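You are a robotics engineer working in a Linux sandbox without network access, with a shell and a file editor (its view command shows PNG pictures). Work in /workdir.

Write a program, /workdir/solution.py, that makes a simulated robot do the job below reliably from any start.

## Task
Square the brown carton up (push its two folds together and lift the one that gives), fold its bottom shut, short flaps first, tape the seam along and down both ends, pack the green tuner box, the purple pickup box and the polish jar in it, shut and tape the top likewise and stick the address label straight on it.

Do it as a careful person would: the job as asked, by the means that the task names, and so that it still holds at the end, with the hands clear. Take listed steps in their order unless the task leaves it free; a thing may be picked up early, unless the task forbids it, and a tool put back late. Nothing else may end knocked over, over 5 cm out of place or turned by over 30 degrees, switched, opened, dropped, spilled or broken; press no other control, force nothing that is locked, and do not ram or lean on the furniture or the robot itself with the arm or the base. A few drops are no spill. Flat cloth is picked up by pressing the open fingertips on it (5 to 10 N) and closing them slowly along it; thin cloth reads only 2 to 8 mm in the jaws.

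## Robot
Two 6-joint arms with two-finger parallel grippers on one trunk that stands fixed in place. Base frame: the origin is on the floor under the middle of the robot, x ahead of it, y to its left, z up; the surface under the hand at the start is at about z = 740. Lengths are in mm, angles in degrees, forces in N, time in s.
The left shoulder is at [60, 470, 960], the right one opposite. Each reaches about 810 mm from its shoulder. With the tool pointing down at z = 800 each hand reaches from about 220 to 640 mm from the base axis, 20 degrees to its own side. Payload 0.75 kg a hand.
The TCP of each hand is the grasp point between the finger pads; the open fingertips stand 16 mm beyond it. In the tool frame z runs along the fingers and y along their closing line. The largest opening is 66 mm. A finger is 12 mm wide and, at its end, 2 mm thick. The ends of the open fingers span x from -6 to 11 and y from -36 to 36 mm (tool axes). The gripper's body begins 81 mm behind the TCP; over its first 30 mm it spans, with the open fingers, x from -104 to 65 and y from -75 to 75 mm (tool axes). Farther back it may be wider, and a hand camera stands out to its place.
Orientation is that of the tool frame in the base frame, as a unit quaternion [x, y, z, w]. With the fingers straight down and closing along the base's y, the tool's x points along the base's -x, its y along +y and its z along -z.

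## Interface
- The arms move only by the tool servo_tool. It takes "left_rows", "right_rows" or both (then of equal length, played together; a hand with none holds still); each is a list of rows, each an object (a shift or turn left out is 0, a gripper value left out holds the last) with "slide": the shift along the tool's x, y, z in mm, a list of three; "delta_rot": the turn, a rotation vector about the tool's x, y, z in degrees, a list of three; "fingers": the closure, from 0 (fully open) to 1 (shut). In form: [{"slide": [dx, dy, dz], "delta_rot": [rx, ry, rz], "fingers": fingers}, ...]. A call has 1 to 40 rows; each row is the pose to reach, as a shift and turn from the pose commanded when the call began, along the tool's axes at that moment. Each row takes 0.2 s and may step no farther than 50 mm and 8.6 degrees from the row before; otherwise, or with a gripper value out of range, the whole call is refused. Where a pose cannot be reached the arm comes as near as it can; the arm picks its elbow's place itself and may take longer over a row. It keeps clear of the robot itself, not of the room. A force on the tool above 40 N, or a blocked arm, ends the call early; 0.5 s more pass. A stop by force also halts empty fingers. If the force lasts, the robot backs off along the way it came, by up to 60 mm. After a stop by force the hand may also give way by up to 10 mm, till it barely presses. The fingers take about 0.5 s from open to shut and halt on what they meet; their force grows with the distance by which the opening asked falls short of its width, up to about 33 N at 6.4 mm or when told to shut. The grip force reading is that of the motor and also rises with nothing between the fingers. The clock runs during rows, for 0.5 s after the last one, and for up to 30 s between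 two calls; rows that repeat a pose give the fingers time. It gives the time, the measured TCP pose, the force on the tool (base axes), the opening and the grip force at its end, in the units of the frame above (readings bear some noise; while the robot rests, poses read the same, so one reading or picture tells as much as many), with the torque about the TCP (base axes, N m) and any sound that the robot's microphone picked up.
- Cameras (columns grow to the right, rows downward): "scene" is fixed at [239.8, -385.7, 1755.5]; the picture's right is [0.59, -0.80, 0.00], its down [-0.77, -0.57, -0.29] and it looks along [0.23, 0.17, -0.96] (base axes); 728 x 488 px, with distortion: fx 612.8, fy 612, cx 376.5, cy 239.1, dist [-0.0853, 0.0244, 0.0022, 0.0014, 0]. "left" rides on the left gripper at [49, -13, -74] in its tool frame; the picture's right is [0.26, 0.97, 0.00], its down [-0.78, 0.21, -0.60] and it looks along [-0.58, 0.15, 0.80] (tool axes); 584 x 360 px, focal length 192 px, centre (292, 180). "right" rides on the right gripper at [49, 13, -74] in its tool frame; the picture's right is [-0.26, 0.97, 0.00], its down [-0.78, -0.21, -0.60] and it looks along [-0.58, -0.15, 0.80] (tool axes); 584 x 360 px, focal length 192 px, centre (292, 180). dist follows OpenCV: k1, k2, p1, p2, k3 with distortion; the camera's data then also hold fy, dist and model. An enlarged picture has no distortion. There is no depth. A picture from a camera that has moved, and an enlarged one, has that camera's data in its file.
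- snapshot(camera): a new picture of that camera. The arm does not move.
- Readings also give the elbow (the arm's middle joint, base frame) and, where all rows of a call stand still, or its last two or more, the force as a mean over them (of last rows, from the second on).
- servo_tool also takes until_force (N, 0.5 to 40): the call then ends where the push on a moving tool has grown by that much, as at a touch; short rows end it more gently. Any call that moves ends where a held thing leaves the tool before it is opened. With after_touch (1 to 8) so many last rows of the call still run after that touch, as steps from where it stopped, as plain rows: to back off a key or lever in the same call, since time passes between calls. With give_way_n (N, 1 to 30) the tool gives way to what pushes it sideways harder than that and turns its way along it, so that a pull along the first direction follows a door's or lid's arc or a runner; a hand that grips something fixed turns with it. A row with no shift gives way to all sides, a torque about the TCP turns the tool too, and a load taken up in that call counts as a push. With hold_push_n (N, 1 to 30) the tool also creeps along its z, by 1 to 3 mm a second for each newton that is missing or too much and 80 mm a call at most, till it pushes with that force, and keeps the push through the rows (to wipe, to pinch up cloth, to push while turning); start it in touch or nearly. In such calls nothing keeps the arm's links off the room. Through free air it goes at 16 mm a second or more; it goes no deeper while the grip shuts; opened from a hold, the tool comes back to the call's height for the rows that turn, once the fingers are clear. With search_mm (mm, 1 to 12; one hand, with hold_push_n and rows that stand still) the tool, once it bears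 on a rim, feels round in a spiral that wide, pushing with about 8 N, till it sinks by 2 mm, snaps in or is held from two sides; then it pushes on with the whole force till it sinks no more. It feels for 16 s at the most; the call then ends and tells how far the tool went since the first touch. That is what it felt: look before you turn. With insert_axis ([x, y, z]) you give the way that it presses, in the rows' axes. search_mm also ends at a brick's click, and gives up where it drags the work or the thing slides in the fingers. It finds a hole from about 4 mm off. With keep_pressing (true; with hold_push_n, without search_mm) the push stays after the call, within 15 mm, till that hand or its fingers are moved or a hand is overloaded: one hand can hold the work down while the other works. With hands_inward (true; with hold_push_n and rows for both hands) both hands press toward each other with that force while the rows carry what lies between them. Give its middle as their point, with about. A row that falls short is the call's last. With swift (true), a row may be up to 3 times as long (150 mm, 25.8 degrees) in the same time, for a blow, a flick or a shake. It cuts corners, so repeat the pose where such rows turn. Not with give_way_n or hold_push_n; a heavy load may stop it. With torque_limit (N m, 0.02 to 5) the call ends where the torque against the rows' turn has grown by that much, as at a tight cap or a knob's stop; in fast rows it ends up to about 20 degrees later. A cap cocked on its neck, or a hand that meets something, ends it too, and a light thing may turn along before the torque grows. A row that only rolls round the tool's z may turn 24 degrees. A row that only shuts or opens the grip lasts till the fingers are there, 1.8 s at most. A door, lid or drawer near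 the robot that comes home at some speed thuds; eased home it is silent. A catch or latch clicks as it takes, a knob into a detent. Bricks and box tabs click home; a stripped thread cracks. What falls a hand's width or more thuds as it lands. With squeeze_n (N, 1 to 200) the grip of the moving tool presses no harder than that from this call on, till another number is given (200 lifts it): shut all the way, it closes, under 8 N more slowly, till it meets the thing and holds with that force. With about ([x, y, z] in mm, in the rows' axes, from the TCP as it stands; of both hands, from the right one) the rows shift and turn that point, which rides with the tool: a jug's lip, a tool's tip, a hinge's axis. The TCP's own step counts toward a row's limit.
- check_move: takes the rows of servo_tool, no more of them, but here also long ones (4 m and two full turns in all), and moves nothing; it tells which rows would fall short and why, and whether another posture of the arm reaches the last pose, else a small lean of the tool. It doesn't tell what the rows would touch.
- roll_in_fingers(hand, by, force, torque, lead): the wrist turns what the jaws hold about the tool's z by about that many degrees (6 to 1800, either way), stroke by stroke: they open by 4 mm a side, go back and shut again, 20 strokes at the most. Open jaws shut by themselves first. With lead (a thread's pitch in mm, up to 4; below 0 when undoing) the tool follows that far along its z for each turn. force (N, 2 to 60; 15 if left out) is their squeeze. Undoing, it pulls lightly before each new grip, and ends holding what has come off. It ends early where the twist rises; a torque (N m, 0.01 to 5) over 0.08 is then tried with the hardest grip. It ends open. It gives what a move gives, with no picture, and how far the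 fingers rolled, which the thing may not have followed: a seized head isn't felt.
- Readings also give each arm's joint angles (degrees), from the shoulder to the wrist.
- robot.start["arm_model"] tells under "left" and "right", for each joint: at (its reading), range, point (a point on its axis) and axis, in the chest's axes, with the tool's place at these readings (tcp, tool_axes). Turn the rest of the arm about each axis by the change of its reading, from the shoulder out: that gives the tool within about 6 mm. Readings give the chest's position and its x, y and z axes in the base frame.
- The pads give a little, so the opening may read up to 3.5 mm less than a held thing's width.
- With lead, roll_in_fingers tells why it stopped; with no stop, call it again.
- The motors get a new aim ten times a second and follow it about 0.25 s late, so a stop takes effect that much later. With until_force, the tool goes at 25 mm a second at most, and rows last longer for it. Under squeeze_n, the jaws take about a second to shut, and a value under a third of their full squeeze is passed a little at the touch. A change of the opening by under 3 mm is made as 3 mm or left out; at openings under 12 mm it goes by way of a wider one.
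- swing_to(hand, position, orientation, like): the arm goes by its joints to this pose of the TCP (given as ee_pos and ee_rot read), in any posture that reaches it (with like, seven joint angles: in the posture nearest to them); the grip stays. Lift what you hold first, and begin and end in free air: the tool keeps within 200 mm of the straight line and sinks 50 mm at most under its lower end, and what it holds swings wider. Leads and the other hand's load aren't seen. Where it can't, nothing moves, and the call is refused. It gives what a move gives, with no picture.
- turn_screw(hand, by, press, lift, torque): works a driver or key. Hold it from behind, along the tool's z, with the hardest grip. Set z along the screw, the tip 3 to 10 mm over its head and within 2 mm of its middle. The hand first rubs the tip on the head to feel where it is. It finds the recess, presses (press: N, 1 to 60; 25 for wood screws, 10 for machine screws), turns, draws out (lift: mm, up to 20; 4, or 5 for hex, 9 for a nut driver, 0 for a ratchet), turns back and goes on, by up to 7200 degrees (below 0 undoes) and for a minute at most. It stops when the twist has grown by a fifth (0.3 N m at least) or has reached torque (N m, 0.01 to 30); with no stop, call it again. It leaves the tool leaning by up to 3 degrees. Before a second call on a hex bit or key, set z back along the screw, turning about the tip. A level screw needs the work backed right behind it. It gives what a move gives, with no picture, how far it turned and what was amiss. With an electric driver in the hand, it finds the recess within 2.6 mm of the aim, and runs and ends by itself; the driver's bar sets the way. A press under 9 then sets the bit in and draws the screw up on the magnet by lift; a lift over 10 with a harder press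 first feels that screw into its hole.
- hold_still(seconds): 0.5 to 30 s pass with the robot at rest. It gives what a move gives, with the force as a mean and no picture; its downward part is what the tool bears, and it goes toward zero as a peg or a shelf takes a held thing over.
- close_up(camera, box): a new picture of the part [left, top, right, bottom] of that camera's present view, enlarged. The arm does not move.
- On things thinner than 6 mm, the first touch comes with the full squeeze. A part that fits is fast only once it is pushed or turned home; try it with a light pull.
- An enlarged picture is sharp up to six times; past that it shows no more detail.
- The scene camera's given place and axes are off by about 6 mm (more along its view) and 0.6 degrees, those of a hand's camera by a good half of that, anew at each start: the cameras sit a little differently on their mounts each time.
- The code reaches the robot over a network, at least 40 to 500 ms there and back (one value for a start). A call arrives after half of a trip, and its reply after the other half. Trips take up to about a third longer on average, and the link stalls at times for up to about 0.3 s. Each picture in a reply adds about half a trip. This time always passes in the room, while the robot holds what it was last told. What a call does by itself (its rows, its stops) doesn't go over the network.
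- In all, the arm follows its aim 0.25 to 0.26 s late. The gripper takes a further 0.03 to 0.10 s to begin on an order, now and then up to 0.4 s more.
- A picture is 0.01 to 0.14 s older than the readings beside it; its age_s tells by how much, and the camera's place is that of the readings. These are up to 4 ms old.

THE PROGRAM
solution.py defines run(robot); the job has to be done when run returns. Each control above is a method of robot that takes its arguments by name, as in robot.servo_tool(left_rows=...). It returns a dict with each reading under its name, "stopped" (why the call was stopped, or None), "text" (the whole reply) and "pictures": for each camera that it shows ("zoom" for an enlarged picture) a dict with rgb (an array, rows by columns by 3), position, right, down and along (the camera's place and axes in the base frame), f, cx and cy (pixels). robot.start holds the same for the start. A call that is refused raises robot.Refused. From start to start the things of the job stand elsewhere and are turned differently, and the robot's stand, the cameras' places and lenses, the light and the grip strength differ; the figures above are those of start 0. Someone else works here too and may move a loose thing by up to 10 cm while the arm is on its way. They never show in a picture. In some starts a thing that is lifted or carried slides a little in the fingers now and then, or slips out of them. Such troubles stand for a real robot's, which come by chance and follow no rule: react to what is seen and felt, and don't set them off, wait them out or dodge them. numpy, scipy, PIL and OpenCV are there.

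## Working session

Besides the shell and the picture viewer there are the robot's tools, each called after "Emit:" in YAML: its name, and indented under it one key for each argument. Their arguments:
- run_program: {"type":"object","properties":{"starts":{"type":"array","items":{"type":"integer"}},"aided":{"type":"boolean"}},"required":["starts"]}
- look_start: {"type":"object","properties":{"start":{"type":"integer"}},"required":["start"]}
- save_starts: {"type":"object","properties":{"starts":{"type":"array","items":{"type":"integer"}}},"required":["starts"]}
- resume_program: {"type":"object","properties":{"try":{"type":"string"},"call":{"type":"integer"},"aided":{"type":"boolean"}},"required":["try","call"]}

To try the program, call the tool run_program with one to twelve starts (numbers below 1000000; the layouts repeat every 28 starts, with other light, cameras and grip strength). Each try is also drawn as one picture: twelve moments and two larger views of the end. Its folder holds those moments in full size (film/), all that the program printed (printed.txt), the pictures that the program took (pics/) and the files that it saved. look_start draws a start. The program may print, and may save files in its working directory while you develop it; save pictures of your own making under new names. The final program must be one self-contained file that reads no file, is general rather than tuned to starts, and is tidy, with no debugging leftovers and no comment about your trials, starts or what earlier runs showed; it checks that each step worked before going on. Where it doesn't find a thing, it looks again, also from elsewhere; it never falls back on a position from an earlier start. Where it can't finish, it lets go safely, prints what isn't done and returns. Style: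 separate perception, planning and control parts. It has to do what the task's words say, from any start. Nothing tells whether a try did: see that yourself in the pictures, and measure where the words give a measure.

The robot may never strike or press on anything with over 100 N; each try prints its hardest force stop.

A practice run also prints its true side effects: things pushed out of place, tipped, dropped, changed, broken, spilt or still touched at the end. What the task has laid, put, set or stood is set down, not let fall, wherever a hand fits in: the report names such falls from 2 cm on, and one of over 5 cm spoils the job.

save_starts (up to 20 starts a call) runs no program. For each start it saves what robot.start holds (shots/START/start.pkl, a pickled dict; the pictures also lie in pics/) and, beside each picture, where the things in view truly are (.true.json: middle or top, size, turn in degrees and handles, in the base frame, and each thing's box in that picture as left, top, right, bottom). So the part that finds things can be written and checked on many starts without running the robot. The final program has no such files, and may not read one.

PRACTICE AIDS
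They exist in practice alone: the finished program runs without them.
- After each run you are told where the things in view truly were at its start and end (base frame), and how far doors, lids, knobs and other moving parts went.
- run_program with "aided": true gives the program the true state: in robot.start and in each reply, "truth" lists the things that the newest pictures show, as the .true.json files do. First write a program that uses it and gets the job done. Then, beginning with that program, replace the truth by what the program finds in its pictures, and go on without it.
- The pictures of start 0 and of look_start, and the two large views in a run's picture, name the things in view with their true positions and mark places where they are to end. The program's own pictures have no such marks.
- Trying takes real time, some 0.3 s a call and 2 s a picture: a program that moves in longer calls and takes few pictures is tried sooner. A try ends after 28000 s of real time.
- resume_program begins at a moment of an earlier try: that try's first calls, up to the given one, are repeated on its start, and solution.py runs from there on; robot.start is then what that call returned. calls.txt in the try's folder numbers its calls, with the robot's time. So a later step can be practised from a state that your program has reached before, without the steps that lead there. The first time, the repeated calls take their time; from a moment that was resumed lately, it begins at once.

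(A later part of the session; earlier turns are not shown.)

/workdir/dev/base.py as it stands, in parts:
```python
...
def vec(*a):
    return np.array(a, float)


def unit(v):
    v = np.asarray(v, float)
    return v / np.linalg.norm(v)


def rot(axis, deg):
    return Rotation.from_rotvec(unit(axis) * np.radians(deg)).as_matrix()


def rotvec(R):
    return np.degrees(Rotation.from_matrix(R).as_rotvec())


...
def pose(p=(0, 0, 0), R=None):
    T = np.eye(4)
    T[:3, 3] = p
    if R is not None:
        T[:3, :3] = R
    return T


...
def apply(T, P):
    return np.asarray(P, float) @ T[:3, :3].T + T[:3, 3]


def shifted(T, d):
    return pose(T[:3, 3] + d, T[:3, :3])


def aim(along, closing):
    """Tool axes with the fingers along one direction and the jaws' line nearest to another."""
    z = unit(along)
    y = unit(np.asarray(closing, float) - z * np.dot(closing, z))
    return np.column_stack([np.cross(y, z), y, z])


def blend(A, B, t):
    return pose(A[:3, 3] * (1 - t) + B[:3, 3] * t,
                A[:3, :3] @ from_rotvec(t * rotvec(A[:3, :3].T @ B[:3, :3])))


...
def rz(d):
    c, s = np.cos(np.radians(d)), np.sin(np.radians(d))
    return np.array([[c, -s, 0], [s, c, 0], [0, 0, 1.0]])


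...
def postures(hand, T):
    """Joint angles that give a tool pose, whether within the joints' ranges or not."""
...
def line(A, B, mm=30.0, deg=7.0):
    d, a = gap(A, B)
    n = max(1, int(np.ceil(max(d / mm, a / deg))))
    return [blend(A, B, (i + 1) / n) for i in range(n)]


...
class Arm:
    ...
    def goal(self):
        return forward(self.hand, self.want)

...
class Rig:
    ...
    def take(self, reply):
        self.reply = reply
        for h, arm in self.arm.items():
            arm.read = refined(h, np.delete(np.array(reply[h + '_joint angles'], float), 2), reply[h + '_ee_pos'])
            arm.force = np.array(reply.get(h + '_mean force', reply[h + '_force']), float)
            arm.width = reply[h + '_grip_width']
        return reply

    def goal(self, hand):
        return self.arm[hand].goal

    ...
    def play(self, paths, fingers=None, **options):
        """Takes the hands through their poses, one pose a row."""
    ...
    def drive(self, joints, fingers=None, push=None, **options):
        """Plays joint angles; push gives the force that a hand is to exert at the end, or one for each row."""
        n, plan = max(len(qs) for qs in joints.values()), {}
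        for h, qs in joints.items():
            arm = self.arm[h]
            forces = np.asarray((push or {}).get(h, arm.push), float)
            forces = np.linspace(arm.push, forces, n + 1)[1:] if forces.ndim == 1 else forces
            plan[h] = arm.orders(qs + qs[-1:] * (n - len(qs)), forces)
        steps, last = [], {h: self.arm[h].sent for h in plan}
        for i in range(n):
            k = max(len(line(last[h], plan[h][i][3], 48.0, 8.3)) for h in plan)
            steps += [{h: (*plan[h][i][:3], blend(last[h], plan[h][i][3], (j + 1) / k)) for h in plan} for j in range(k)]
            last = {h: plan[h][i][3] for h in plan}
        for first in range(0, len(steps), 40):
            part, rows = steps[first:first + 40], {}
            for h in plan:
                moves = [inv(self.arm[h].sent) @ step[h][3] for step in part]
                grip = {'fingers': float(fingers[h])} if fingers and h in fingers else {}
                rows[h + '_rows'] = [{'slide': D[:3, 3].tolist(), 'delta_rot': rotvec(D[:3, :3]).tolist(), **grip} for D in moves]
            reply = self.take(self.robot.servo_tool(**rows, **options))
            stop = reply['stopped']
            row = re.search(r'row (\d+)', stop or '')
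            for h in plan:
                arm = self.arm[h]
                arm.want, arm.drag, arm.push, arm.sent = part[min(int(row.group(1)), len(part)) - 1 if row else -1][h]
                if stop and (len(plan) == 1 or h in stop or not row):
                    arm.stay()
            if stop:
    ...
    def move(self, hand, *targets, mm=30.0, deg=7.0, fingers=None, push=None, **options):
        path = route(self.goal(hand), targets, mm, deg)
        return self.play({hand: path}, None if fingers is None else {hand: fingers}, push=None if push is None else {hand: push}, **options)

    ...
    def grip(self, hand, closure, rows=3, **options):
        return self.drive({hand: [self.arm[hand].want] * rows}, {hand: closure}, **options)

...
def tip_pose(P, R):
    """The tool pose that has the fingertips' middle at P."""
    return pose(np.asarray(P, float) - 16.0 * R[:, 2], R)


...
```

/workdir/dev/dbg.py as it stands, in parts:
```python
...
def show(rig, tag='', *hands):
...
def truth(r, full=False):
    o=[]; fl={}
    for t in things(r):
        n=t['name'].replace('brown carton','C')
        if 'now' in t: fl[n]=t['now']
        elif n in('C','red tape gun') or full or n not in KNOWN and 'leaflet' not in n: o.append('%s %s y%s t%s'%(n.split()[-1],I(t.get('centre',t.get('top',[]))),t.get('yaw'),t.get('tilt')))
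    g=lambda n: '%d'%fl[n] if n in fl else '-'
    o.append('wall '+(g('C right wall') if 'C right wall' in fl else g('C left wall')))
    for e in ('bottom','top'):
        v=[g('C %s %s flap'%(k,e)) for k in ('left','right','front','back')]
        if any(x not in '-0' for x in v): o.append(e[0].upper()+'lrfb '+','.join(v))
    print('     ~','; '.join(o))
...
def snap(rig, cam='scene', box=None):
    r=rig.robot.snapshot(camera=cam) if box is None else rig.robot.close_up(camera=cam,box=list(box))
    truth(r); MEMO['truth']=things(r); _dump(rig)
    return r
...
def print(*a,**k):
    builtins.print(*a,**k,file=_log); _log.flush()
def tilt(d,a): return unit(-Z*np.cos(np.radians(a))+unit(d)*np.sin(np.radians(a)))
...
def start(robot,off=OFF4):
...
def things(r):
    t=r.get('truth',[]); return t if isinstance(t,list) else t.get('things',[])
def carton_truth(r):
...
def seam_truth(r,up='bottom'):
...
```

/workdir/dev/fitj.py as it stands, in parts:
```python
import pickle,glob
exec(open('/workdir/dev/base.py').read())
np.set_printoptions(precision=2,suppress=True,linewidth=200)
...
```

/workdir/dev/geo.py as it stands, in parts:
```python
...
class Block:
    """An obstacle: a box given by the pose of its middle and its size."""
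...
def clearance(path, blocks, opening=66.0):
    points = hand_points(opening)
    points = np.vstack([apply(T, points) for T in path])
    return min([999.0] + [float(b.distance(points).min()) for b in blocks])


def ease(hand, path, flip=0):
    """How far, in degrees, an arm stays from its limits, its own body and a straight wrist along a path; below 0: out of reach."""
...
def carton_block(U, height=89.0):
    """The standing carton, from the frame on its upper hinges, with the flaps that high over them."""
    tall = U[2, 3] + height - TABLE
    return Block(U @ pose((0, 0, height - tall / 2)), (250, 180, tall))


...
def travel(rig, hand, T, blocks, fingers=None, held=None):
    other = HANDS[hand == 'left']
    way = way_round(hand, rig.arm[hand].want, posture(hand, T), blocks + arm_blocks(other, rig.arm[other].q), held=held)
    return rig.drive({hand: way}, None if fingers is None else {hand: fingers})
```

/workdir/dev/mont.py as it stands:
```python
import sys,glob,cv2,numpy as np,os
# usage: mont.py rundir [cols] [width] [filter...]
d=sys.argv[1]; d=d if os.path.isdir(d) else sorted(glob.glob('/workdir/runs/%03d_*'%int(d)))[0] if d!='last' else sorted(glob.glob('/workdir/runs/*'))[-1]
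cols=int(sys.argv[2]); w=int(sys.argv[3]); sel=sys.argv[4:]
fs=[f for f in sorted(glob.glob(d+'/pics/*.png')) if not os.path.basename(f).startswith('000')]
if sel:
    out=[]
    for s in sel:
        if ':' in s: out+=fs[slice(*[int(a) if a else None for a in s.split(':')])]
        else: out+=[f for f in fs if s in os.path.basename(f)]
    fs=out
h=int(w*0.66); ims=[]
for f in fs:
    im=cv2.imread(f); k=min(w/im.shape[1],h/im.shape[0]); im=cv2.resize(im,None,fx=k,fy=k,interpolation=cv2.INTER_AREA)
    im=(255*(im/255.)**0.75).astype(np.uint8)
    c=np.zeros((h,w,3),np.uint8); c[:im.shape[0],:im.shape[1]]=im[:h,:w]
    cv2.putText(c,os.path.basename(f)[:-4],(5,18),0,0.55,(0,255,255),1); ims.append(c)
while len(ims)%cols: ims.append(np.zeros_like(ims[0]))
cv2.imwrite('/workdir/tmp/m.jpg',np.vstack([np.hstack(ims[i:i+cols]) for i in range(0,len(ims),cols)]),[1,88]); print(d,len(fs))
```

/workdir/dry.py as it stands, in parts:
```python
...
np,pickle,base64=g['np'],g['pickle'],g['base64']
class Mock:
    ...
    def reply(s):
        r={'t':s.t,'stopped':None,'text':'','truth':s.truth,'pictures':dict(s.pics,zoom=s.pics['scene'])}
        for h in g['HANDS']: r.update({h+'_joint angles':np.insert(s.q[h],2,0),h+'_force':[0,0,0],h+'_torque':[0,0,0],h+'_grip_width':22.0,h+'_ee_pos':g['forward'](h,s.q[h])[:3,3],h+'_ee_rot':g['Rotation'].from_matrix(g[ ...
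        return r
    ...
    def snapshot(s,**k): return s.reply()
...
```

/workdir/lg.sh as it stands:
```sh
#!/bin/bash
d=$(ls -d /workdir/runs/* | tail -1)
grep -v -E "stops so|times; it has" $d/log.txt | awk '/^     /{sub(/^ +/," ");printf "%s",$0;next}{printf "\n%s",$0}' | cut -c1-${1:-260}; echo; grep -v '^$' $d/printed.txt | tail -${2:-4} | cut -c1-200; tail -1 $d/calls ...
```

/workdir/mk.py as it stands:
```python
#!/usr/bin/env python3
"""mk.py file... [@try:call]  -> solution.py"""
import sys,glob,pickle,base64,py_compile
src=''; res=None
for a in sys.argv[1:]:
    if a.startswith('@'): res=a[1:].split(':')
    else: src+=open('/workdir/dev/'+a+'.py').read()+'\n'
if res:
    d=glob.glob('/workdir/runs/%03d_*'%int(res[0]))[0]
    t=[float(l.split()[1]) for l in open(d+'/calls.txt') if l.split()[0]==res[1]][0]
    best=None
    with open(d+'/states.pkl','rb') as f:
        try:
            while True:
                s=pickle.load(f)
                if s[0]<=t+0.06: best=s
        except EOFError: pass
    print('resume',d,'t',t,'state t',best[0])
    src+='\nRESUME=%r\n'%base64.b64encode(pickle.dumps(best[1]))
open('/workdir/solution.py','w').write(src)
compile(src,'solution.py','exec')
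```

View /workdir/tmp/m.jpg

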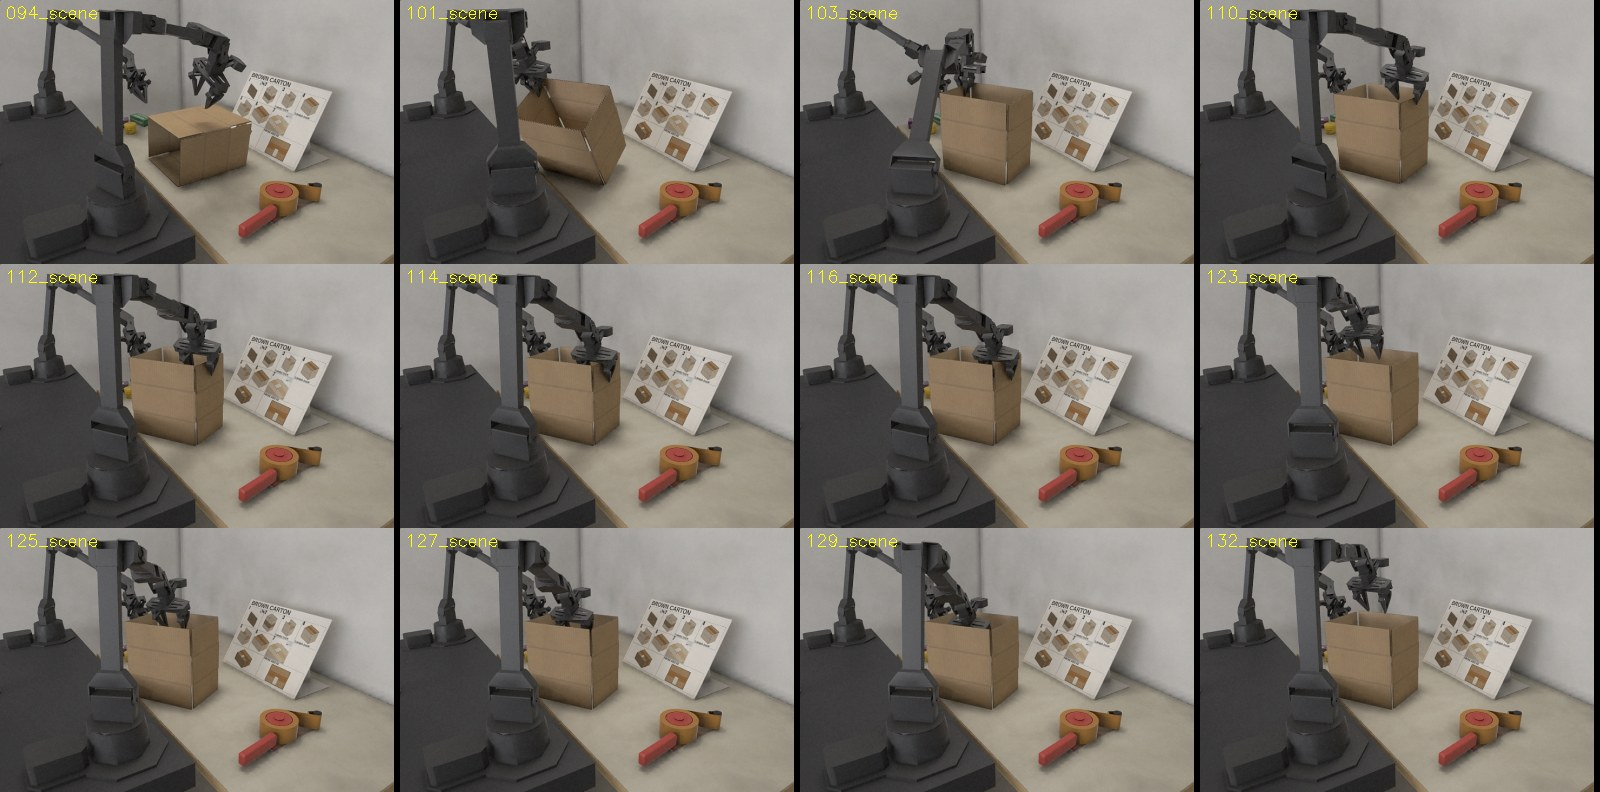

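```bash
cd /workdir; sed -n '78,88p' runs/034_start4/calls.txt | cut -c1-50
cat >> dev/sq.py <<'E'
def flap_truth(r,name):
    """hinge frame: x along the hinge, y inward, z up; and the angle"""
    T={t['name'].replace('brown carton ','').replace(' flap',''):t for t in things(r)}
    C=carton_truth(r); side,end=name.split()
    t=T.get(name) or T.get(side+' top') or T.get(side+' bottom')
    p=np.array(t['pivot'],float); e=unit(np.array(t['axis'])*(1,1,0)); n=np.cross(Z,e)
    if n@(C[:3,3]-p)<0: e,n=-e,-n
    p[2]=C[2,3]+(47 if side in('left','right') else 51)
    return pose(p,np.column_stack([e,n,Z])),T[name]['now'] if name in T else None
def pinch_pose(H,a,r=78,side=0,flip=0):
    return H@pose(R=rot(X,-a))@pose((side,0,r),aim(-Z,Y)@rz(180*flip))
def pinch_plan(hand,H,top=50,side=12):
    return max((ease(hand,[pinch_pose(H,a,78,0,f) for a in np.linspace(0,top,6)]),f,side*(1-2*f)*-1) for f in (0,1))
def on_flap(H,a,r,side=0,off=0):
    return apply(H@pose(R=rot(X,-a)),(side,-1.75-off,r))
E
cat > dev/e6.py <<'E'
FIX4=[Block(pose((576,125,777)),(120,118,75)),Block(pose((516,125,815)),(46,76,4)),Block(pose((760,-200,870)),(200,420,260)),Block(pose((470,-535,769)),(330,130,58))]
def run(robot):
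    rig=start(robot); rig.move('right',shifted(rig.goal('right'),(0,0,30)))
    for name in ('right bottom','left bottom'):
        r=snap(rig); H,a0=flap_truth(r,name); U=seam_truth(r)
        e,f,side=pinch_plan('right',H); print(name,e,f,side)
        P=lambda a,r=78: pinch_pose(H,a,r,side,f)
        travel(rig,'right',P(0,125),FIX4+[carton_block(U)],0.3); rig.move('right',P(0),mm=12); rig.grip('right',1); show(rig,'pinched','right')
        a0=0
        for a in (15,50):
            rig.play({'right':[P(x) for x in np.linspace(a0,a,9)[1:]]}); a0=a; show(rig,'a %d'%a,'right'); print(rig.reply['right_torque']); seam_truth(snap(rig))
        rig.grip('right',0.5); snap(rig); rig.move('right',P(45,130),mm=12); show(rig,'out','right'); r=snap(rig); H,a0=flap_truth(r,name)
        R=pinch_pose(H,0,0,0,f)[:3,:3]; Q=lambda a,r=62,off=2: tip_pose(on_flap(H,a,r,side,off),R)
        rig.move('right',shifted(Q(0),(0,0,70)),fingers=1); rig.move('right',Q(max(0,a0 or 30)-15,62,8),mm=15); a0=max(0,a0 or 30)-15
        for a in (90,120):
            rig.play({'right':[Q(x) for x in np.linspace(a0,a,9)[1:]]}); show(rig,'a %d'%a,'right'); seam_truth(snap(rig))
            rig.play({'right':[Q(x) for x in np.linspace(a,40,7)[1:]]}); a0=40; seam_truth(snap(rig))
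        rig.move('right',shifted(rig.goal('right'),(0,0,85)))
    seam_truth(snap(rig))
E
./mk.py base geo dbg sq e6 @34:83; ./dry.py
```

```text
78 125.0 s servo_tool
79 125.2 s snapshot
80 126.8 s servo_tool
81 128.8 s servo_tool
82 132.5 s servo_tool
83 133.9 s servo_tool
84 136.2 s servo_tool
85 136.4 s snapshot
86 138.8 s servo_tool
87 139.1 s snapshot
88 141.5 s servo_tool
resume /workdir/runs/034_start4 t 133.9 state t 133.9
dry ok
```

```bash
cd /workdir; ./mk.py base geo dbg sq e6 @34:81; ./dry.py
```

```text
resume /workdir/runs/034_start4 t 128.8 state t 128.8
dry ok
```

Emit:
resume_program:
  try: "034_start4"
  call: 81
  aided: true

```text
start 4: the program ran to its end; ended at 192 s after 48 calls; force stops 0; side effects: none; picture: runs/035_start4/film.png
truly, at the start (base frame, mm): brown carton middle [445.0, -115.0, 742.0], turned -90.0 degrees; green tuner box middle [444.0, 108.0, 757.0], turned 102.0 degrees; brown carton inside top [400.0, -115.0, 828.0], turned -90.0 degrees; purple pickup box middle [332.0, 126.0, 759.0], turned 155.0 degrees; polish jar middle [353.0, 249.0, 761.0], turned -56.0 degrees; address label middle [516.0, 125.0, 815.0], turned -90.0 degrees; label feeder middle [576.0, 125.0, 777.0], turned -90.0 degrees; brown carton left bottom flap middle [355.0, -80.0, 749.0], turned to 0.0 degrees (shut 90.0, open 0.0); brown carton front bottom flap middle [351.0, -115.0, 742.0], turned to 0.0 degrees (shut 90.0, open 0.0); brown carton back bottom flap middle [351.0, -285.0, 752.0], turned to 0.0 degrees (shut 90.0, open 0.0); brown carton left wall middle [445.0, -80.0, 749.0], turned to 2.0 degrees (shut 90.0, open 0.0); brown carton back wall middle [445.0, -285.0, 752.0], turned to 178.0 degrees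 (shut 90.0, open 0.0); brown carton right bottom flap middle [355.0, -320.0, 745.0], turned to -0.0 degrees (shut 90.0, open 0.0); brown carton right wall middle [445.0, -320.0, 745.0], turned to 2.0 degrees (shut 90.0, open 0.0); brown carton left top flap middle [535.0, -80.0, 749.0], turned to 0.0 degrees (shut 90.0, open 0.0); brown carton front top flap middle [539.0, -115.0, 742.0], turned to 0.0 degrees (shut 90.0, open 0.0)
truly, at the end (base frame, mm): brown carton middle [331.0, -222.0, 876.0], turned -55.0 degrees; green tuner box middle [441.0, 341.0, 757.0], turned 103.0 degrees; brown carton inside top [402.0, -173.0, 921.0], turned -55.0 degrees; purple pickup box middle [333.0, 351.0, 759.0], turned 156.0 degrees; polish jar middle [353.0, 249.0, 761.0], turned -56.0 degrees; brown carton left bottom flap middle [346.0, -96.0, 964.0], turned to 20.8 degrees (shut 90.0, open 0.0); brown carton front bottom flap middle [330.0, -223.0, 970.0], turned to -1.5 degrees (shut 90.0, open 0.0); brown carton left wall middle [339.0, -83.0, 876.0], turned to 82.1 degrees (shut 90.0, open 0.0); brown carton back bottom flap middle [486.0, -142.0, 970.0], turned to -1.4 degrees (shut 90.0, open 0.0); brown carton left top flap middle [339.0, -83.0, 787.0], turned to 0.0 degrees (shut 90.0, open 0.0); brown carton back wall middle [485.0, -143.0, 876.0], turned to 97.9 degrees (shut 90.0, open 0.0); brown carton right bottom flap middle [471.0, -268.0, 963.0], turned to 21.5 degrees (shut 90.0, open 0.0); brown carton back top flap middle [485.0, -143.0, 783.0], turned to 1.1 degrees (shut 90.0, open 0.0); brown carton front top flap middle [332.0, -222.0, 783.0], turned to 0.7 degrees (shut 90.0, open 0.0); brown carton right wall middle [478.0, -282.0, 876.0],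 turned to 82.1 degrees (shut 90.0, open 0.0); brown carton right top flap middle [478.0, -283.0, 787.0], turned to -0.0 degrees (shut 90.0, open 0.0)
truly, parts that move: brown carton left bottom flap turns from 90 (shut) to 0 (open) degrees: 0 at the start, -1.9 to 46.4 on the way, 20.8 at the end; brown carton front bottom flap turns from 90 (shut) to 0 (open) degrees: 0 at the start, -5.1 to 0.2 on the way, -1.5 at the end; brown carton back bottom flap turns from 90 (shut) to 0 (open) degrees: 0 at the start, -1.5 to 0 on the way, -1.4 at the end; brown carton left wall turns from 90 (shut) to 0 (open) degrees: 2 at the start, 2 to 88.9 on the way, 82.1 at the end; brown carton back wall turns from 90 (shut) to 0 (open) degrees: 178 at the start, 91.1 to 178 on the way, 97.9 at the end; brown carton right bottom flap turns from 90 (shut) to 0 (open) degrees: -0 at the start, -0 to 48.1 on the way, 21.5 at the end; brown carton right wall turns from 90 (shut) to 0 (open) degrees: 2 at the start, 2 to 88.9 on the way, 82.1 at the end; brown carton left top flap turns from 90 (shut) to 0 (open) degrees: 0 at the start, 0 to 0 on the way, 0 at the end
```

```bash
cd /workdir; ./lg.sh 200; python3 dev/mont.py last 5 320
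```

```text
 ~ C 325,-216,876 y-59.0 t90; wall 86; Tlrfb 0,0,1,0 carton 402,-176,876 ex -49,87,0 ez 0,0,-100 seam 402,-176,923 yaw 30
right bottom 30.131138314698163 0 -12
[pinched] t=137 | R 454,-287,987 lag 1,0,-2 rot 0,0,0 F -1,0,2 w 2
[a 15] t=139 | R 446,-274,986 lag 1,1,-2 rot 0,0,0 F -6,-6,2 w 2
[0.5, -0.41, 0.14] ~ C 324,-216,876 y-59.0 t90; gun 464,-541,769 y10.0 t0; wall 85; Blrfb 0,13,0,0; Tlrfb 0,0,1,0 seam 402,-178,923 yaw 30
[a 50] t=142 | R 431,-244,966 lag 1,0,-3 rot 0,0,0 F -10,-12,0 w 2
[0.47, 0.05, 0.31] ~ C 324,-216,876 y-59.0 t90; gun 464,-541,769 y10.0 t0; wall 85; Blrfb 0,48,0,-1; Tlrfb 0,0,1,0 seam 402,-177,923 yaw 30 ~ C 321,-211,876 y-59.0 t90; gun 464,-541,769 y10.0 t0; wall
[out] t=146 | R 417,-216,1003 lag 1,1,1 rot 0,0,0 F 0,-2,-8 w 32 ~ C 309,-188,876 y-59.0 t90; wall 84; Blrfb 0,21,0,-1; Tlrfb -,0,1,0 carton 387,-150,876 ex -48,87,0 ez 0,0,-100
[a 90] t=152 | R 411,-204,930 lag 0,0,-3 rot 0,0,0 F 3,0,9 w 0 ~ C 282,-128,876 y-58.0 t90; gun 464,-541,769 y10.0 t0; wall 81; Blrfb 0,23,0,-1 seam 362,-93,923 yaw 31 ~ C 282,-128,876 y-58.0 t90; gun
[a 120] t=157 | R 415,-206,912 lag 0,-4,-16 rot -1,1,1 F 7,8,28 w 0 ~ C 284,-124,877 y-58.0 t90; gun 464,-541,769 y10.0 t0; wall 81; Blrfb 0,24,0,-1; Tlrfb -,0,-1,3 seam 364,-89,923 yaw 31 ~ C 280,-12
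left bottom 18.576614848222007 1 12
[pinched] t=168 | R 283,10,985 lag 3,0,1 rot 0,0,0 F 10,22,5 w 2
[a 15] t=170 | R 292,-5,983 lag 1,1,0 rot 0,0,0 F 10,18,4 w 2
[-0.53, 0.1, 0.02] ~ C 282,-124,877 y-59.0 t90; wall 81; Blrfb 13,21,0,-1; Tlrfb -,0,0,1 seam 362,-90,923 yaw 30
[a 50] t=173 | R 305,-33,967 lag 0,0,-4 rot 0,0,0 F 4,4,5 w 2
[-0.41, -0.03, 0.3] ~ C 283,-126,877 y-60.0 t90; wall 82; Blrfb 46,21,-5,-1; Tlrfb -,0,0,1 seam 363,-92,923 yaw 30 ~ C 287,-136,876 y-59.0 t90; wall 83; Blrfb 31,21,-1,-1; Tlrfb -,0,0,1
[out] t=177 | R 317,-64,1001 lag 1,0,3 rot 0,0,0 F 0,0,-8 w 32 ~ C 297,-157,876 y-58.0 t90; wall 83; Blrfb 20,21,-1,-1; Tlrfb -,0,0,1 carton 376,-120,876 ex -49,87,0 ez 0,0,-100
[a 90] t=183 | R 327,-78,930 lag -1,0,-2 rot 0,0,0 F 6,11,5 w 0 ~ C 328,-215,876 y-55.0 t90; wall 82; Blrfb 23,21,-1,-1; Tlrfb 0,0,0,1 seam 405,-174,923 yaw 34 ~ C 328,-216,876 y-55.0 t90; wall 82; Bl
[a 120] t=188 | R 326,-69,913 lag -2,-3,-17 rot -2,1,-1 F 4,3,20 w 0 ~ C 328,-214,882 y-55.0 t90; wall 82; Blrfb 28,21,-1,-1; Tlrfb -,0,0,1 seam 404,-172,923 yaw 34 ~ C 331,-222,876 y-55.0 t90; wall 8

129 192.2 s snapshot
/workdir/runs/035_start4 19
```

```bash
cd /workdir; python3 - <<'E'
s=open('dev/base.py').read()
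s=s.replace("""            steps += [{h: (*plan[h][i][:3], blend(last[h], plan[h][i][3], (j + 1) / k)) for h in plan} for j in range(k)]
""","""            steps += [{h: (*plan[h][i][:3], blend(last[h], plan[h][i][3], (j + 1) / k)) for h in plan} for j in range(k)]
            grips += [{h: {'fingers': float(np.ravel(f)[min(i, np.size(f) - 1)])} for h, f in (fingers or {}).items()}] * k
""").replace("steps, last = [], {h:","steps, grips, last = [], [], {h:")
s=s.replace("""                grip = {'fingers': float(fingers[h])} if fingers and h in fingers else {}
                rows[h + '_rows'] = [{'slide': D[:3, 3].tolist(), 'delta_rot': rotvec(D[:3, :3]).tolist(), **grip} for D in moves]
""","""                rows[h + '_rows'] = [{'slide': D[:3, 3].tolist(), 'delta_rot': rotvec(D[:3, :3]).tolist(), **grip.get(h, {})}
                                     for D, grip in zip(moves, grips[first:])]
""")
open('dev/base.py','w').write(s)
E
cat >> dev/sq.py <<'E'
def fold_pose(H,a,b,w,g,r=62):
    side,f,t=g; R=H[:3,:3]@rot(X,-b)@rot(Y,t)@aim(-Z,Y)@rz(180*f)
    return pose(on_flap(H,a,r,side)-R@vec(0,(f-0.5)*w,16),R)
def fold_paths(H,g,top,end):
    A=[fold_pose(H,a,a,3.5,g) for a in np.linspace(0,top,9)]
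    B=[fold_pose(H,top+da,top-db,w,g,r) for da,db,w,r in((2,0,10,62),(5,2,17,61),(9,5,24,60),(13,9,30,59))]
    B+=[fold_pose(H,a,np.interp(a,(top+13,85),(top-9,0)),30,g,58) for a in np.linspace(top+13,end,9)[1:]]
    return A,B
def fold_plan(hand,H,end,blocks,sides):
    best=[]
    for top in (48,42,36,30):
        c=[]
        for g in [(s,f,t) for s in sides for f in (0,1) for t in (-30,-15,0,15,30)]:
            A,B=fold_paths(H,g,top,end); P=[shifted(A[0],(0,0,45))]+A[::2]+B[1::2]
            c.append((min(ease(hand,P),15)+min(clearance(P[2:],blocks,30)*2,10)-0.05*abs(g[2]),ease(hand,P),clearance(P[2:],blocks,30),g,top))
        b=max(c); best.append(b)
        if b[1]>4 and b[2]>-2: return b
    return max(best)
def standing(H,length): return Block(H@pose((0,0,43)),(length,3.5,86))
def fold(rig,hand,name,others,end,sides=(-20,-10,0,10,20)):
    r=snap(rig); H,a0=flap_truth(r,name); U=seam_truth(r)
    blocks=[standing(flap_truth(r,n)[0],240) for n in others]
    _,e,c,g,top=fold_plan(hand,H,end,blocks,sides); print(name,e,c,g,top); A,B=fold_paths(H,g,top,end)
    travel(rig,hand,shifted(A[0],(0,0,45)),FIX4+[carton_block(U)],0.3); rig.move(hand,A[0],mm=12); rig.grip(hand,1)
    rig.play({hand:A[1:]}); show(rig,'top',hand); truth(rig.robot.snapshot(camera='scene'))
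    rig.play({hand:B},{hand:[1,0.77,0.66,0.545]}); show(rig,'end',hand); truth(rig.robot.snapshot(camera='scene'))
    rig.play({hand:[fold_pose(H,a,0,30,g,58) for a in np.linspace(end,min(end-30,80),4)[1:]]+line(fold_pose(H,min(end-30,80),0,30,g,58),fold_pose(H,90,0,30,g,58)@pose((0,0,-110)))})
E
sed -i 's/    print(.     carton.,I(C\[:3,3\]).*$/    pass/; s/    print(.     seam.,I(U\[:3,3\]),.*; return U/    return U/' dev/dbg.py
sed -i "s/elif n in('C','red tape gun') or/elif n in('C',) or n=='red tape gun' and MEMO.get('gun') or/; s/KNOWN=(/KNOWN=('red tape gun',/" dev/dbg.py
cat > dev/e6.py <<'E'
FIX4=[Block(pose((576,125,777)),(120,118,75)),Block(pose((516,125,815)),(46,76,4)),Block(pose((760,-200,870)),(200,420,260)),Block(pose((470,-535,769)),(330,130,58))]
def run(robot):
    rig=start(robot); rig.move('right',shifted(rig.goal('right'),(0,0,30)))
    for name in ('right bottom','left bottom'): fold(rig,'right',name,('front bottom','back bottom'),122)
    fold(rig,'right','back bottom',('front bottom',),92,(0,))
    fold(rig,'right','front bottom',(),92,(0,))
    snap(rig)
E
./mk.py base geo dbg sq e6 @34:81; ./dry.py; grep -v '^ ' tmp/log.txt | cut -c1-100
```

```text
resume /workdir/runs/034_start4 t 128.8 state t 128.8
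dry ok
right bottom 31.278539009306414 8.017748905842428 (-10, 0, 0) 48
[top] t=10 | R 437,-246,974 lag 0,0,-6 rot 0,1,0 F 0,0,0 w 22
[end] t=14 | R 428,-230,899 lag 0,1,-2 rot 0,0,0 F 0,0,0 w 22
left bottom 26.54980728848247 5.845709627502714 (0, 1, 0) 48
[top] t=24 | R 361,-116,971 lag 1,1,-3 rot -1,0,0 F 0,0,0 w 22
[end] t=28 | R 370,-131,899 lag 1,0,-2 rot 0,0,0 F 0,0,0 w 22
back bottom 14.008296255345627 -1.5967302457655186 (0, 1, -30) 48
[top] t=40 | R 442,-164,987 lag 0,2,-15 rot -1,2,0 F 0,0,0 w 22
[end] t=43 | R 417,-175,933 lag 1,-1,-3 rot 0,0,0 F 0,0,0 w 22
front bottom 5.780538609691575 999.0 (0, 1, 30) 42
[top] t=58 | R 361,-196,984 lag 2,-2,-8 rot -1,0,0 F 0,0,0 w 22 q 28,37,61,33,121,-75
[end] t=61 | R 389,-181,937 lag 0,0,-7 rot -1,1,0 F 0,0,0 w 22
```

Emit:
resume_program:
  try: "034_start4"
  call: 81
  aided: true

```text
start 4: the program ran to its end; ended at 195 s after 38 calls; force stops 1, the hardest at 40 N; side effects: none; picture: runs/036_start4/film.png
truly, at the start (base frame, mm): brown carton middle [445.0, -115.0, 742.0], turned -90.0 degrees; green tuner box middle [444.0, 108.0, 757.0], turned 102.0 degrees; brown carton inside top [400.0, -115.0, 828.0], turned -90.0 degrees; purple pickup box middle [332.0, 126.0, 759.0], turned 155.0 degrees; polish jar middle [353.0, 249.0, 761.0], turned -56.0 degrees; address label middle [516.0, 125.0, 815.0], turned -90.0 degrees; label feeder middle [576.0, 125.0, 777.0], turned -90.0 degrees; brown carton left bottom flap middle [355.0, -80.0, 749.0], turned to 0.0 degrees (shut 90.0, open 0.0); brown carton front bottom flap middle [351.0, -115.0, 742.0], turned to 0.0 degrees (shut 90.0, open 0.0); brown carton back bottom flap middle [351.0, -285.0, 752.0], turned to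 0.0 degrees (shut 90.0, open 0.0); brown carton left wall middle [445.0, -80.0, 749.0], turned to 2.0 degrees (shut 90.0, open 0.0); brown carton back wall middle [445.0, -285.0, 752.0], turned to 178.0 degrees (shut 90.0, open 0.0); brown carton right bottom flap middle [355.0, -320.0, 745.0], turned to -0.0 degrees (shut 90.0, open 0.0); brown carton right wall middle [445.0, -320.0, 745.0], turned to 2.0 degrees (shut 90.0, open 0.0); brown carton left top flap middle [535.0, -80.0, 749.0], turned to 0.0 degrees (shut 90.0, open 0.0); brown carton front top flap middle [539.0, -115.0, 742.0], turned to 0.0 degrees (shut 90.0, open 0.0)
truly, at the end (base frame, mm): brown carton middle [317.0, -226.0, 876.0], turned -59.0 degrees; green tuner box middle [441.0, 341.0, 757.0], turned 103.0 degrees; brown carton inside top [392.0, -181.0, 921.0], turned -59.0 degrees; polish jar middle [353.0, 249.0, 761.0], turned -56.0 degrees; brown carton front bottom flap middle [318.0, -225.0, 970.0], turned to 1.4 degrees (shut 90.0, open 0.0); brown carton right bottom flap middle [437.0, -255.0, 944.0], turned to 60.8 degrees (shut 90.0, open 0.0); brown carton left bottom flap middle [349.0, -111.0, 943.0], turned to 62.2 degrees (shut 90.0, open 0.0); brown carton back bottom flap middle [469.0, -140.0, 970.0], turned to -0.4 degrees (shut 90.0, open 0.0); brown carton right wall middle [455.0, -288.0, 876.0], turned to 88.5 degrees (shut 90.0, open 0.0); brown carton left wall middle [331.0, -78.0, 876.0], turned to 88.5 degrees (shut 90.0, open 0.0); brown carton front top flap middle [318.0, -225.0, 783.0], turned to 1.5 degrees (shut 90.0, open 0.0); brown carton back wall middle [469.0, -140.0, 876.0], turned to 91.5 degrees (shut 90.0, open 0.0); brown carton left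 top flap middle [331.0, -79.0, 786.0], turned to 0.6 degrees (shut 90.0, open 0.0); brown carton right top flap middle [455.0, -288.0, 786.0], turned to -0.6 degrees (shut 90.0, open 0.0); brown carton back top flap middle [466.0, -142.0, 783.0], turned to 4.7 degrees (shut 90.0, open 0.0); red tape gun middle [464.0, -541.0, 769.0], turned 10.0 degrees
truly, parts that move: brown carton left bottom flap turns from 90 (shut) to 0 (open) degrees: 0 at the start, -0.9 to 119.8 on the way, 62.2 at the end; brown carton front bottom flap turns from 90 (shut) to 0 (open) degrees: 0 at the start, -1.5 to 5.1 on the way, 1.4 at the end; brown carton back bottom flap turns from 90 (shut) to 0 (open) degrees: 0 at the start, -1.3 to 5 on the way, -0.4 at the end; brown carton left wall turns from 90 (shut) to 0 (open) degrees: 2 at the start, 2 to 90 on the way, 88.5 at the end; brown carton back wall turns from 90 (shut) to 0 (open) degrees: 178 at the start, 90 to 178 on the way, 91.5 at the end; brown carton right bottom flap turns from 90 (shut) to 0 (open) degrees: -0 at the start, -0 to 117.2 on the way, 60.8 at the end; brown carton right wall turns from 90 (shut) to 0 (open) degrees: 2 at the start, 2 to 90 on the way, 88.5 at the end; brown carton left top flap turns from 90 (shut) to 0 (open) degrees: 0 at the start, -0.1 to 0.6 on the way, 0.6 at the end
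```

```bash
cd /workdir; ./lg.sh 260; python3 dev/mont.py last 5 320
```

```text
 ~ C 325,-216,876 y-59.0 t90; wall 86
right bottom 31.51489690408971 8.42933891954765 (-10, 0, 0) 48
[top] t=139 | R 434,-247,967 lag 1,2,-2 rot 0,0,0 F -9,-12,0 w 2 ~ C 324,-216,877 y-59.0 t90; wall 86; Blrfb 0,46,0,0; Tlrfb -,0,1,0
[end] t=143 | R 425,-225,899 lag 1,-2,-5 rot -1,0,0 F 2,4,11 w 30 ~ C 329,-213,876 y-61.0 t90; wall 87; Blrfb 0,117,0,-1; Tlrfb -,0,0,1 ~ C 327,-214,876 y-61.0 t90; wall 87; Blrfb 0,61,0,-1
left bottom 25.703140497235708 9.044177567861071 (0, 1, 0) 48
[top] t=155 | R 367,-109,967 lag 0,-1,-3 rot 0,0,0 F 2,2,5 w 2 ~ C 329,-214,877 y-62.0 t90; wall 87; Blrfb 45,61,0,-1
[end] t=159 | R 377,-128,898 lag -1,2,-4 rot 0,1,0 F 4,2,9 w 30 ~ C 329,-216,876 y-62.0 t90; wall 87; Blrfb 119,60,-1,-1; Tlrfb 0,-,0,1 ~ C 328,-217,876 y-62.0 t90; wall 87; Blrfb 62,60,-1,-1; Tlrfb 0,-,1,-
back bottom 19.462831894776564 -1.6737472794749144 (0, 1, -30) 48
[top] t=172 | R 445,-159,996 lag -1,-3,-27 rot -3,0,1 F 11,5,19 w 21 ~ C 298,-237,872 y-62.0 t85; wall 90; Blrfb 62,60,-1,5
[end] t=175 | R 423,-173,942 lag -3,-2,-15 rot -1,2,0 F 6,0,17 w 30 ~ C 274,-249,889 y-61.0 t94; wall 87; Blrfb 62,61,-1,0; Tlrfb 0,0,3,0 ~ C 264,-254,876 y-61.0 t90; wall 87; Blrfb 62,60,-1,0; Tlrfb 0,0,3,0
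front bottom 11.869591909103548 999.0 (0, 1, 30) 48
[top] t=191 | R 301,-231,993 lag 4,-1,-25 rot -4,2,-1 F -19,-12,24 w 20 q 27,23,84,33,115,-79 ~ C 295,-236,884 y-62.0 t94; wall 89; Blrfb 62,60,5,0; Tlrfb 0,0,3,-
[end] t=192 STOP row 3 (right hand): the force on the tool passed its limit at 40 | R 303,-230,983 lag 0,0,0 rot 0,0,0 F 5,2,-5 w 32 q 27,25,84,33,115,-79 ~ C 300,-235,890 y-61.0 t95; wall 89; Blrfb 62,60,4,0; Tlrfb 0,0,1,- ~ C 317,-226,876 y-59.0 t90; wall 88

119 195.0 s snapshot
/workdir/runs/036_start4 13
```

```bash
cd /workdir; grep -n -A1 -B1 " 16[0-9]\.[0-9] s" runs/036_start4/calls.txt | cut -c1-40 | head -5
cat > dev/e6.py <<'E'
FIX4=[Block(pose((576,125,777)),(120,118,75)),Block(pose((516,125,815)),(46,76,4)),Block(pose((760,-200,870)),(200,420,260)),Block(pose((470,-535,769)),(330,130,58))]
def run(robot):
    rig=start(robot); rig.move('right',shifted(rig.goal('right'),(0,0,30)))
    for name,hold in (('left bottom',0),('right bottom',10)):
        r=snap(rig); H,a0=flap_truth(r,name); f=name[0]=='l'
        P=lambda y,z: H@tip_pose((0,y,z),aim(-Z,Y)@rz(180*f))
        rig.move('right',shifted(rig.goal('right'),(0,0,20)),P(22,110),P(22,50),fingers=0); rig.move('right',P(22,-38),mm=10); show(rig,'down','right'); snap(rig)
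        if hold: rig.take(robot.hold_still(seconds=hold)); rig.move('right',P(22,60),mm=15); snap(rig); rig.move('right',P(22,-38),mm=10)
        rig.play({'right':[P(y,-38) for y in np.linspace(22,3,7)[1:]]},{'right':[0,0.2,0.35,0.5,0.65,0.85]},squeeze_n=12); show(rig,'shut','right'); snap(rig)
        rig.play({'right':[P(y,-38) for y in np.linspace(3,22,4)[1:]]},{'right':[0.6,0.3,0]}); rig.move('right',P(22,60),mm=15); snap(rig)
E
./mk.py base geo dbg sq e6 @36:101; ./dry.py
```

```text
99-99 159.2 s snapshot
100:100 161.4 s servo_tool
101:101 161.6 s snapshot
102:102 166.2 s servo_tool
103:103 167.7 s servo_tool
resume /workdir/runs/036_start4 t 161.6 state t 161.4
dry ok
```

Emit:
resume_program:
  try: "036_start4"
  call: 101
  aided: true

```text
start 4: the program ran to its end; ended at 202 s after 23 calls; force stops 0; side effects: none; picture: runs/037_start4/film.png
truly, at the start (base frame, mm): brown carton middle [445.0, -115.0, 742.0], turned -90.0 degrees; green tuner box middle [444.0, 108.0, 757.0], turned 102.0 degrees; brown carton inside top [400.0, -115.0, 828.0], turned -90.0 degrees; purple pickup box middle [332.0, 126.0, 759.0], turned 155.0 degrees; polish jar middle [353.0, 249.0, 761.0], turned -56.0 degrees; address label middle [516.0, 125.0, 815.0], turned -90.0 degrees; label feeder middle [576.0, 125.0, 777.0], turned -90.0 degrees; brown carton left bottom flap middle [355.0, -80.0, 749.0], turned to 0.0 degrees (shut 90.0, open 0.0); brown carton front bottom flap middle [351.0, -115.0, 742.0], turned to 0.0 degrees (shut 90.0, open 0.0); brown carton back bottom flap middle [351.0, -285.0, 752.0], turned to 0.0 degrees (shut 90.0, open 0.0); brown carton left wall middle [445.0, -80.0, 749.0], turned to 2.0 degrees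 (shut 90.0, open 0.0); brown carton back wall middle [445.0, -285.0, 752.0], turned to 178.0 degrees (shut 90.0, open 0.0); brown carton right bottom flap middle [355.0, -320.0, 745.0], turned to -0.0 degrees (shut 90.0, open 0.0); brown carton right wall middle [445.0, -320.0, 745.0], turned to 2.0 degrees (shut 90.0, open 0.0); brown carton left top flap middle [535.0, -80.0, 749.0], turned to 0.0 degrees (shut 90.0, open 0.0); brown carton front top flap middle [539.0, -115.0, 742.0], turned to 0.0 degrees (shut 90.0, open 0.0)
truly, at the end (base frame, mm): brown carton middle [319.0, -220.0, 876.0], turned -67.0 degrees; green tuner box middle [441.0, 341.0, 757.0], turned 103.0 degrees; brown carton inside top [399.0, -185.0, 921.0], turned -67.0 degrees; polish jar middle [353.0, 249.0, 761.0], turned -56.0 degrees; brown carton right bottom flap middle [432.0, -260.0, 934.0], turned to 76.0 degrees (shut 90.0, open 0.0); brown carton back bottom flap middle [479.0, -155.0, 970.0], turned to 1.4 degrees (shut 90.0, open 0.0); brown carton right wall middle [448.0, -299.0, 876.0], turned to 88.5 degrees (shut 90.0, open 0.0); brown carton front bottom flap middle [318.0, -220.0, 970.0], turned to -1.4 degrees (shut 90.0, open 0.0); brown carton back wall middle [480.0, -155.0, 876.0], turned to 91.5 degrees (shut 90.0, open 0.0); brown carton left bottom flap middle [367.0, -113.0, 937.0], turned to 71.0 degrees (shut 90.0, open 0.0); brown carton left wall middle [352.0, -75.0, 876.0], turned to 88.5 degrees (shut 90.0, open 0.0); brown carton right top flap middle [448.0, -299.0, 787.0], turned to 0.0 degrees (shut 90.0, open 0.0); brown carton left top flap middle [352.0, -75.0, 787.0], turned to -0.0 degrees (shut 90.0, open 0.0); brown carton back top flap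 middle [480.0, -155.0, 783.0], turned to 0.8 degrees (shut 90.0, open 0.0); brown carton front top flap middle [320.0, -220.0, 783.0], turned to 0.9 degrees (shut 90.0, open 0.0); red tape gun middle [464.0, -541.0, 769.0], turned 10.0 degrees
truly, parts that move: brown carton left bottom flap turns from 90 (shut) to 0 (open) degrees: 0 at the start, -0.9 to 125.8 on the way, 71 at the end; brown carton front bottom flap turns from 90 (shut) to 0 (open) degrees: 0 at the start, -1.5 to 0.2 on the way, -1.4 at the end; brown carton back bottom flap turns from 90 (shut) to 0 (open) degrees: 0 at the start, -1.3 to 1.7 on the way, 1.4 at the end; brown carton left wall turns from 90 (shut) to 0 (open) degrees: 2 at the start, 2 to 88.6 on the way, 88.5 at the end; brown carton back wall turns from 90 (shut) to 0 (open) degrees: 178 at the start, 91.4 to 178 on the way, 91.5 at the end; brown carton right bottom flap turns from 90 (shut) to 0 (open) degrees: -0 at the start, -0 to 129.2 on the way, 76 at the end; brown carton right wall turns from 90 (shut) to 0 (open) degrees: 2 at the start, 2 to 88.6 on the way, 88.5 at the end; brown carton left top flap turns from 90 (shut) to 0 (open) degrees: 0 at the start, 0 to 0 on the way, -0 at the end
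```

```bash
cd /workdir; ./lg.sh 360
```

```text
 ~ C 328,-217,876 y-62.0 t90; wall 87; Blrfb 62,60,-1,-1
[down] t=167 | R 360,-88,896 lag -2,-3,-10 rot -1,1,0 F 3,5,13 w 66 ~ C 329,-215,876 y-62.0 t90; wall 87; Blrfb 118,60,-1,0; Tlrfb 0,-,0,1
[shut] t=170 | R 356,-75,896 lag -6,1,-11 rot -1,1,1 F -7,-13,5 w 47 ~ C 318,-201,882 y-66.0 t90; wall 88; Blrfb 125,60,-1,0; Tlrfb 0,-,0,3 ~ C 319,-211,876 y-65.0 t90; wall 87; Blrfb 71,60,-1,0 ~ C 319,-211,876 y-65.0 t90; wall 87; Blrfb 71,60,-1,0
[down] t=180 | R 445,-269,894 lag -3,1,-9 rot -1,1,0 F 4,2,13 w 66 ~ C 321,-209,876 y-65.0 t90; wall 87; Blrfb 71,120,-1,1; Tlrfb -,0,0,1 ~ C 319,-218,876 y-66.0 t90; wall 87; Blrfb 71,77,-1,0
[shut] t=198 | R 452,-283,892 lag -3,-3,-7 rot -1,1,-1 F 7,5,8 w 47 ~ C 323,-227,883 y-64.0 t90; wall 87; Blrfb 71,129,-1,1; Tlrfb -,0,0,1 ~ C 319,-220,876 y-67.0 t90; wall 88; Blrfb 71,76,-1,1

124 201.9 s snapshot
```

```bash
cd /workdir; cat >> dev/sq.py <<'E'
def left_pose(U,x,y,z,t=45):
    return U@tip_pose((x,y,z),aim(tilt(-X,t),-Y)@rz(180))
def straddle(H,side,f,b,w,d=25,z=-9):
    R=H[:3,:3]@rot(X,-b)@aim(-Z,Y)@rz(180*f)
    return pose(apply(H,(side,d,z))-R@vec(0,(0.5-f)*w,16),R)
E
cat > dev/e6.py <<'E'
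FIX4=[Block(pose((576,125,777)),(120,118,75)),Block(pose((516,125,815)),(46,76,4)),Block(pose((760,-200,870)),(200,420,260)),Block(pose((470,-535,769)),(330,130,58))]
def run(robot):
    rig=start(robot); r=snap(rig); U=seam_truth(r); H,_=flap_truth(r,'back bottom'); side=-62*np.sign(H[:3,0]@U[:3,0]); f=int(side>0)
    S=lambda b,w,z=-9: straddle(H,side,f,b,w,25,z)
    print(side,f,S(22,66)[:3,0]@U[:3,0],postures('right',S(22,66))[0],postures('right',S(48,26))[0],postures('left',left_pose(U,87,28,-8))[0])
    travel(rig,'right',S(22,66)@pose((0,0,-25))@pose()if 0 else shifted(S(22,66),(0,0,105)),FIX4+[carton_block(U)],0)
    travel(rig,'left',left_pose(U,87,28,110),FIX4+[carton_block(U)],1); rig.move('left',left_pose(U,87,28,35)); rig.move('left',left_pose(U,87,28,-12),mm=10); show(rig,'pin','left'); snap(rig)
    rig.move('right',S(22,66),mm=12); show(rig,'down','right'); snap(rig)
    ws=np.linspace(66,26,9)[1:]
    rig.play({'right':[S(b,w) for b,w in zip(np.linspace(22,46,9)[1:],ws)]},{'right':list(1-np.r_[66,ws[:-2],26]/66)}); show(rig,'a45','right'); snap(rig)
    g=(side,f,0); rig.move('right',fold_pose(H,46,46,26,g,58),mm=10); show(rig,'slid','right'); snap(rig)
    rig.play({'right':[fold_pose(H,a,np.interp(a,(46,85),(46,0)),26,g,58) for a in np.linspace(46,96,11)[1:]]}); show(rig,'a92','right'); snap(rig)
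    rig.take(robot.hold_still(seconds=3)); rig.move('right',shifted(rig.goal('right'),(0,0,110))); rig.move('left',left_pose(U,87,28,10),left_pose(U,160,28,100)); 
    fold(rig,'right','front bottom',(),96,(0,))
    r=snap(rig); U=seam_truth(r); rig.move('right',shifted(rig.goal('right'),(0,-80,30)))
    rig.move('left',left_pose(U,140,0,110),left_pose(U,85,0,75),fingers=0); rig.move('left',left_pose(U,85,0,-2),mm=10); show(rig,'hold','left'); snap(rig)
E
sed -i 's/R=H\[:3,:3\]@rot(X,-b)@rot(Y,t)/R=H[:3,:3]@rot(X,-b)@rot(Y,t)/; s/return U@tip_pose((x,y,z),aim(tilt(-X,t),-Y)@rz(180))/return U@tip_pose((x,y,z),aim(tilt(-X,t),-Y))/' dev/sq.py
./mk.py base geo dbg sq e6 @36:101; ./dry.py; grep -v '^ ' tmp/log.txt | cut -c1-160 | head -1
```

```text
resume /workdir/runs/036_start4 t 161.6 state t 161.4
dry ok
-62.0 0 -0.9999954794948791 [ 31.7  21.8  84.8  -1.7  51.5 -85.6] [ 32.7   9.5 115.9 -27.1   7.5 -60. ] [65.1 33.7 77.5 -5.3 23.9  7. ]
```

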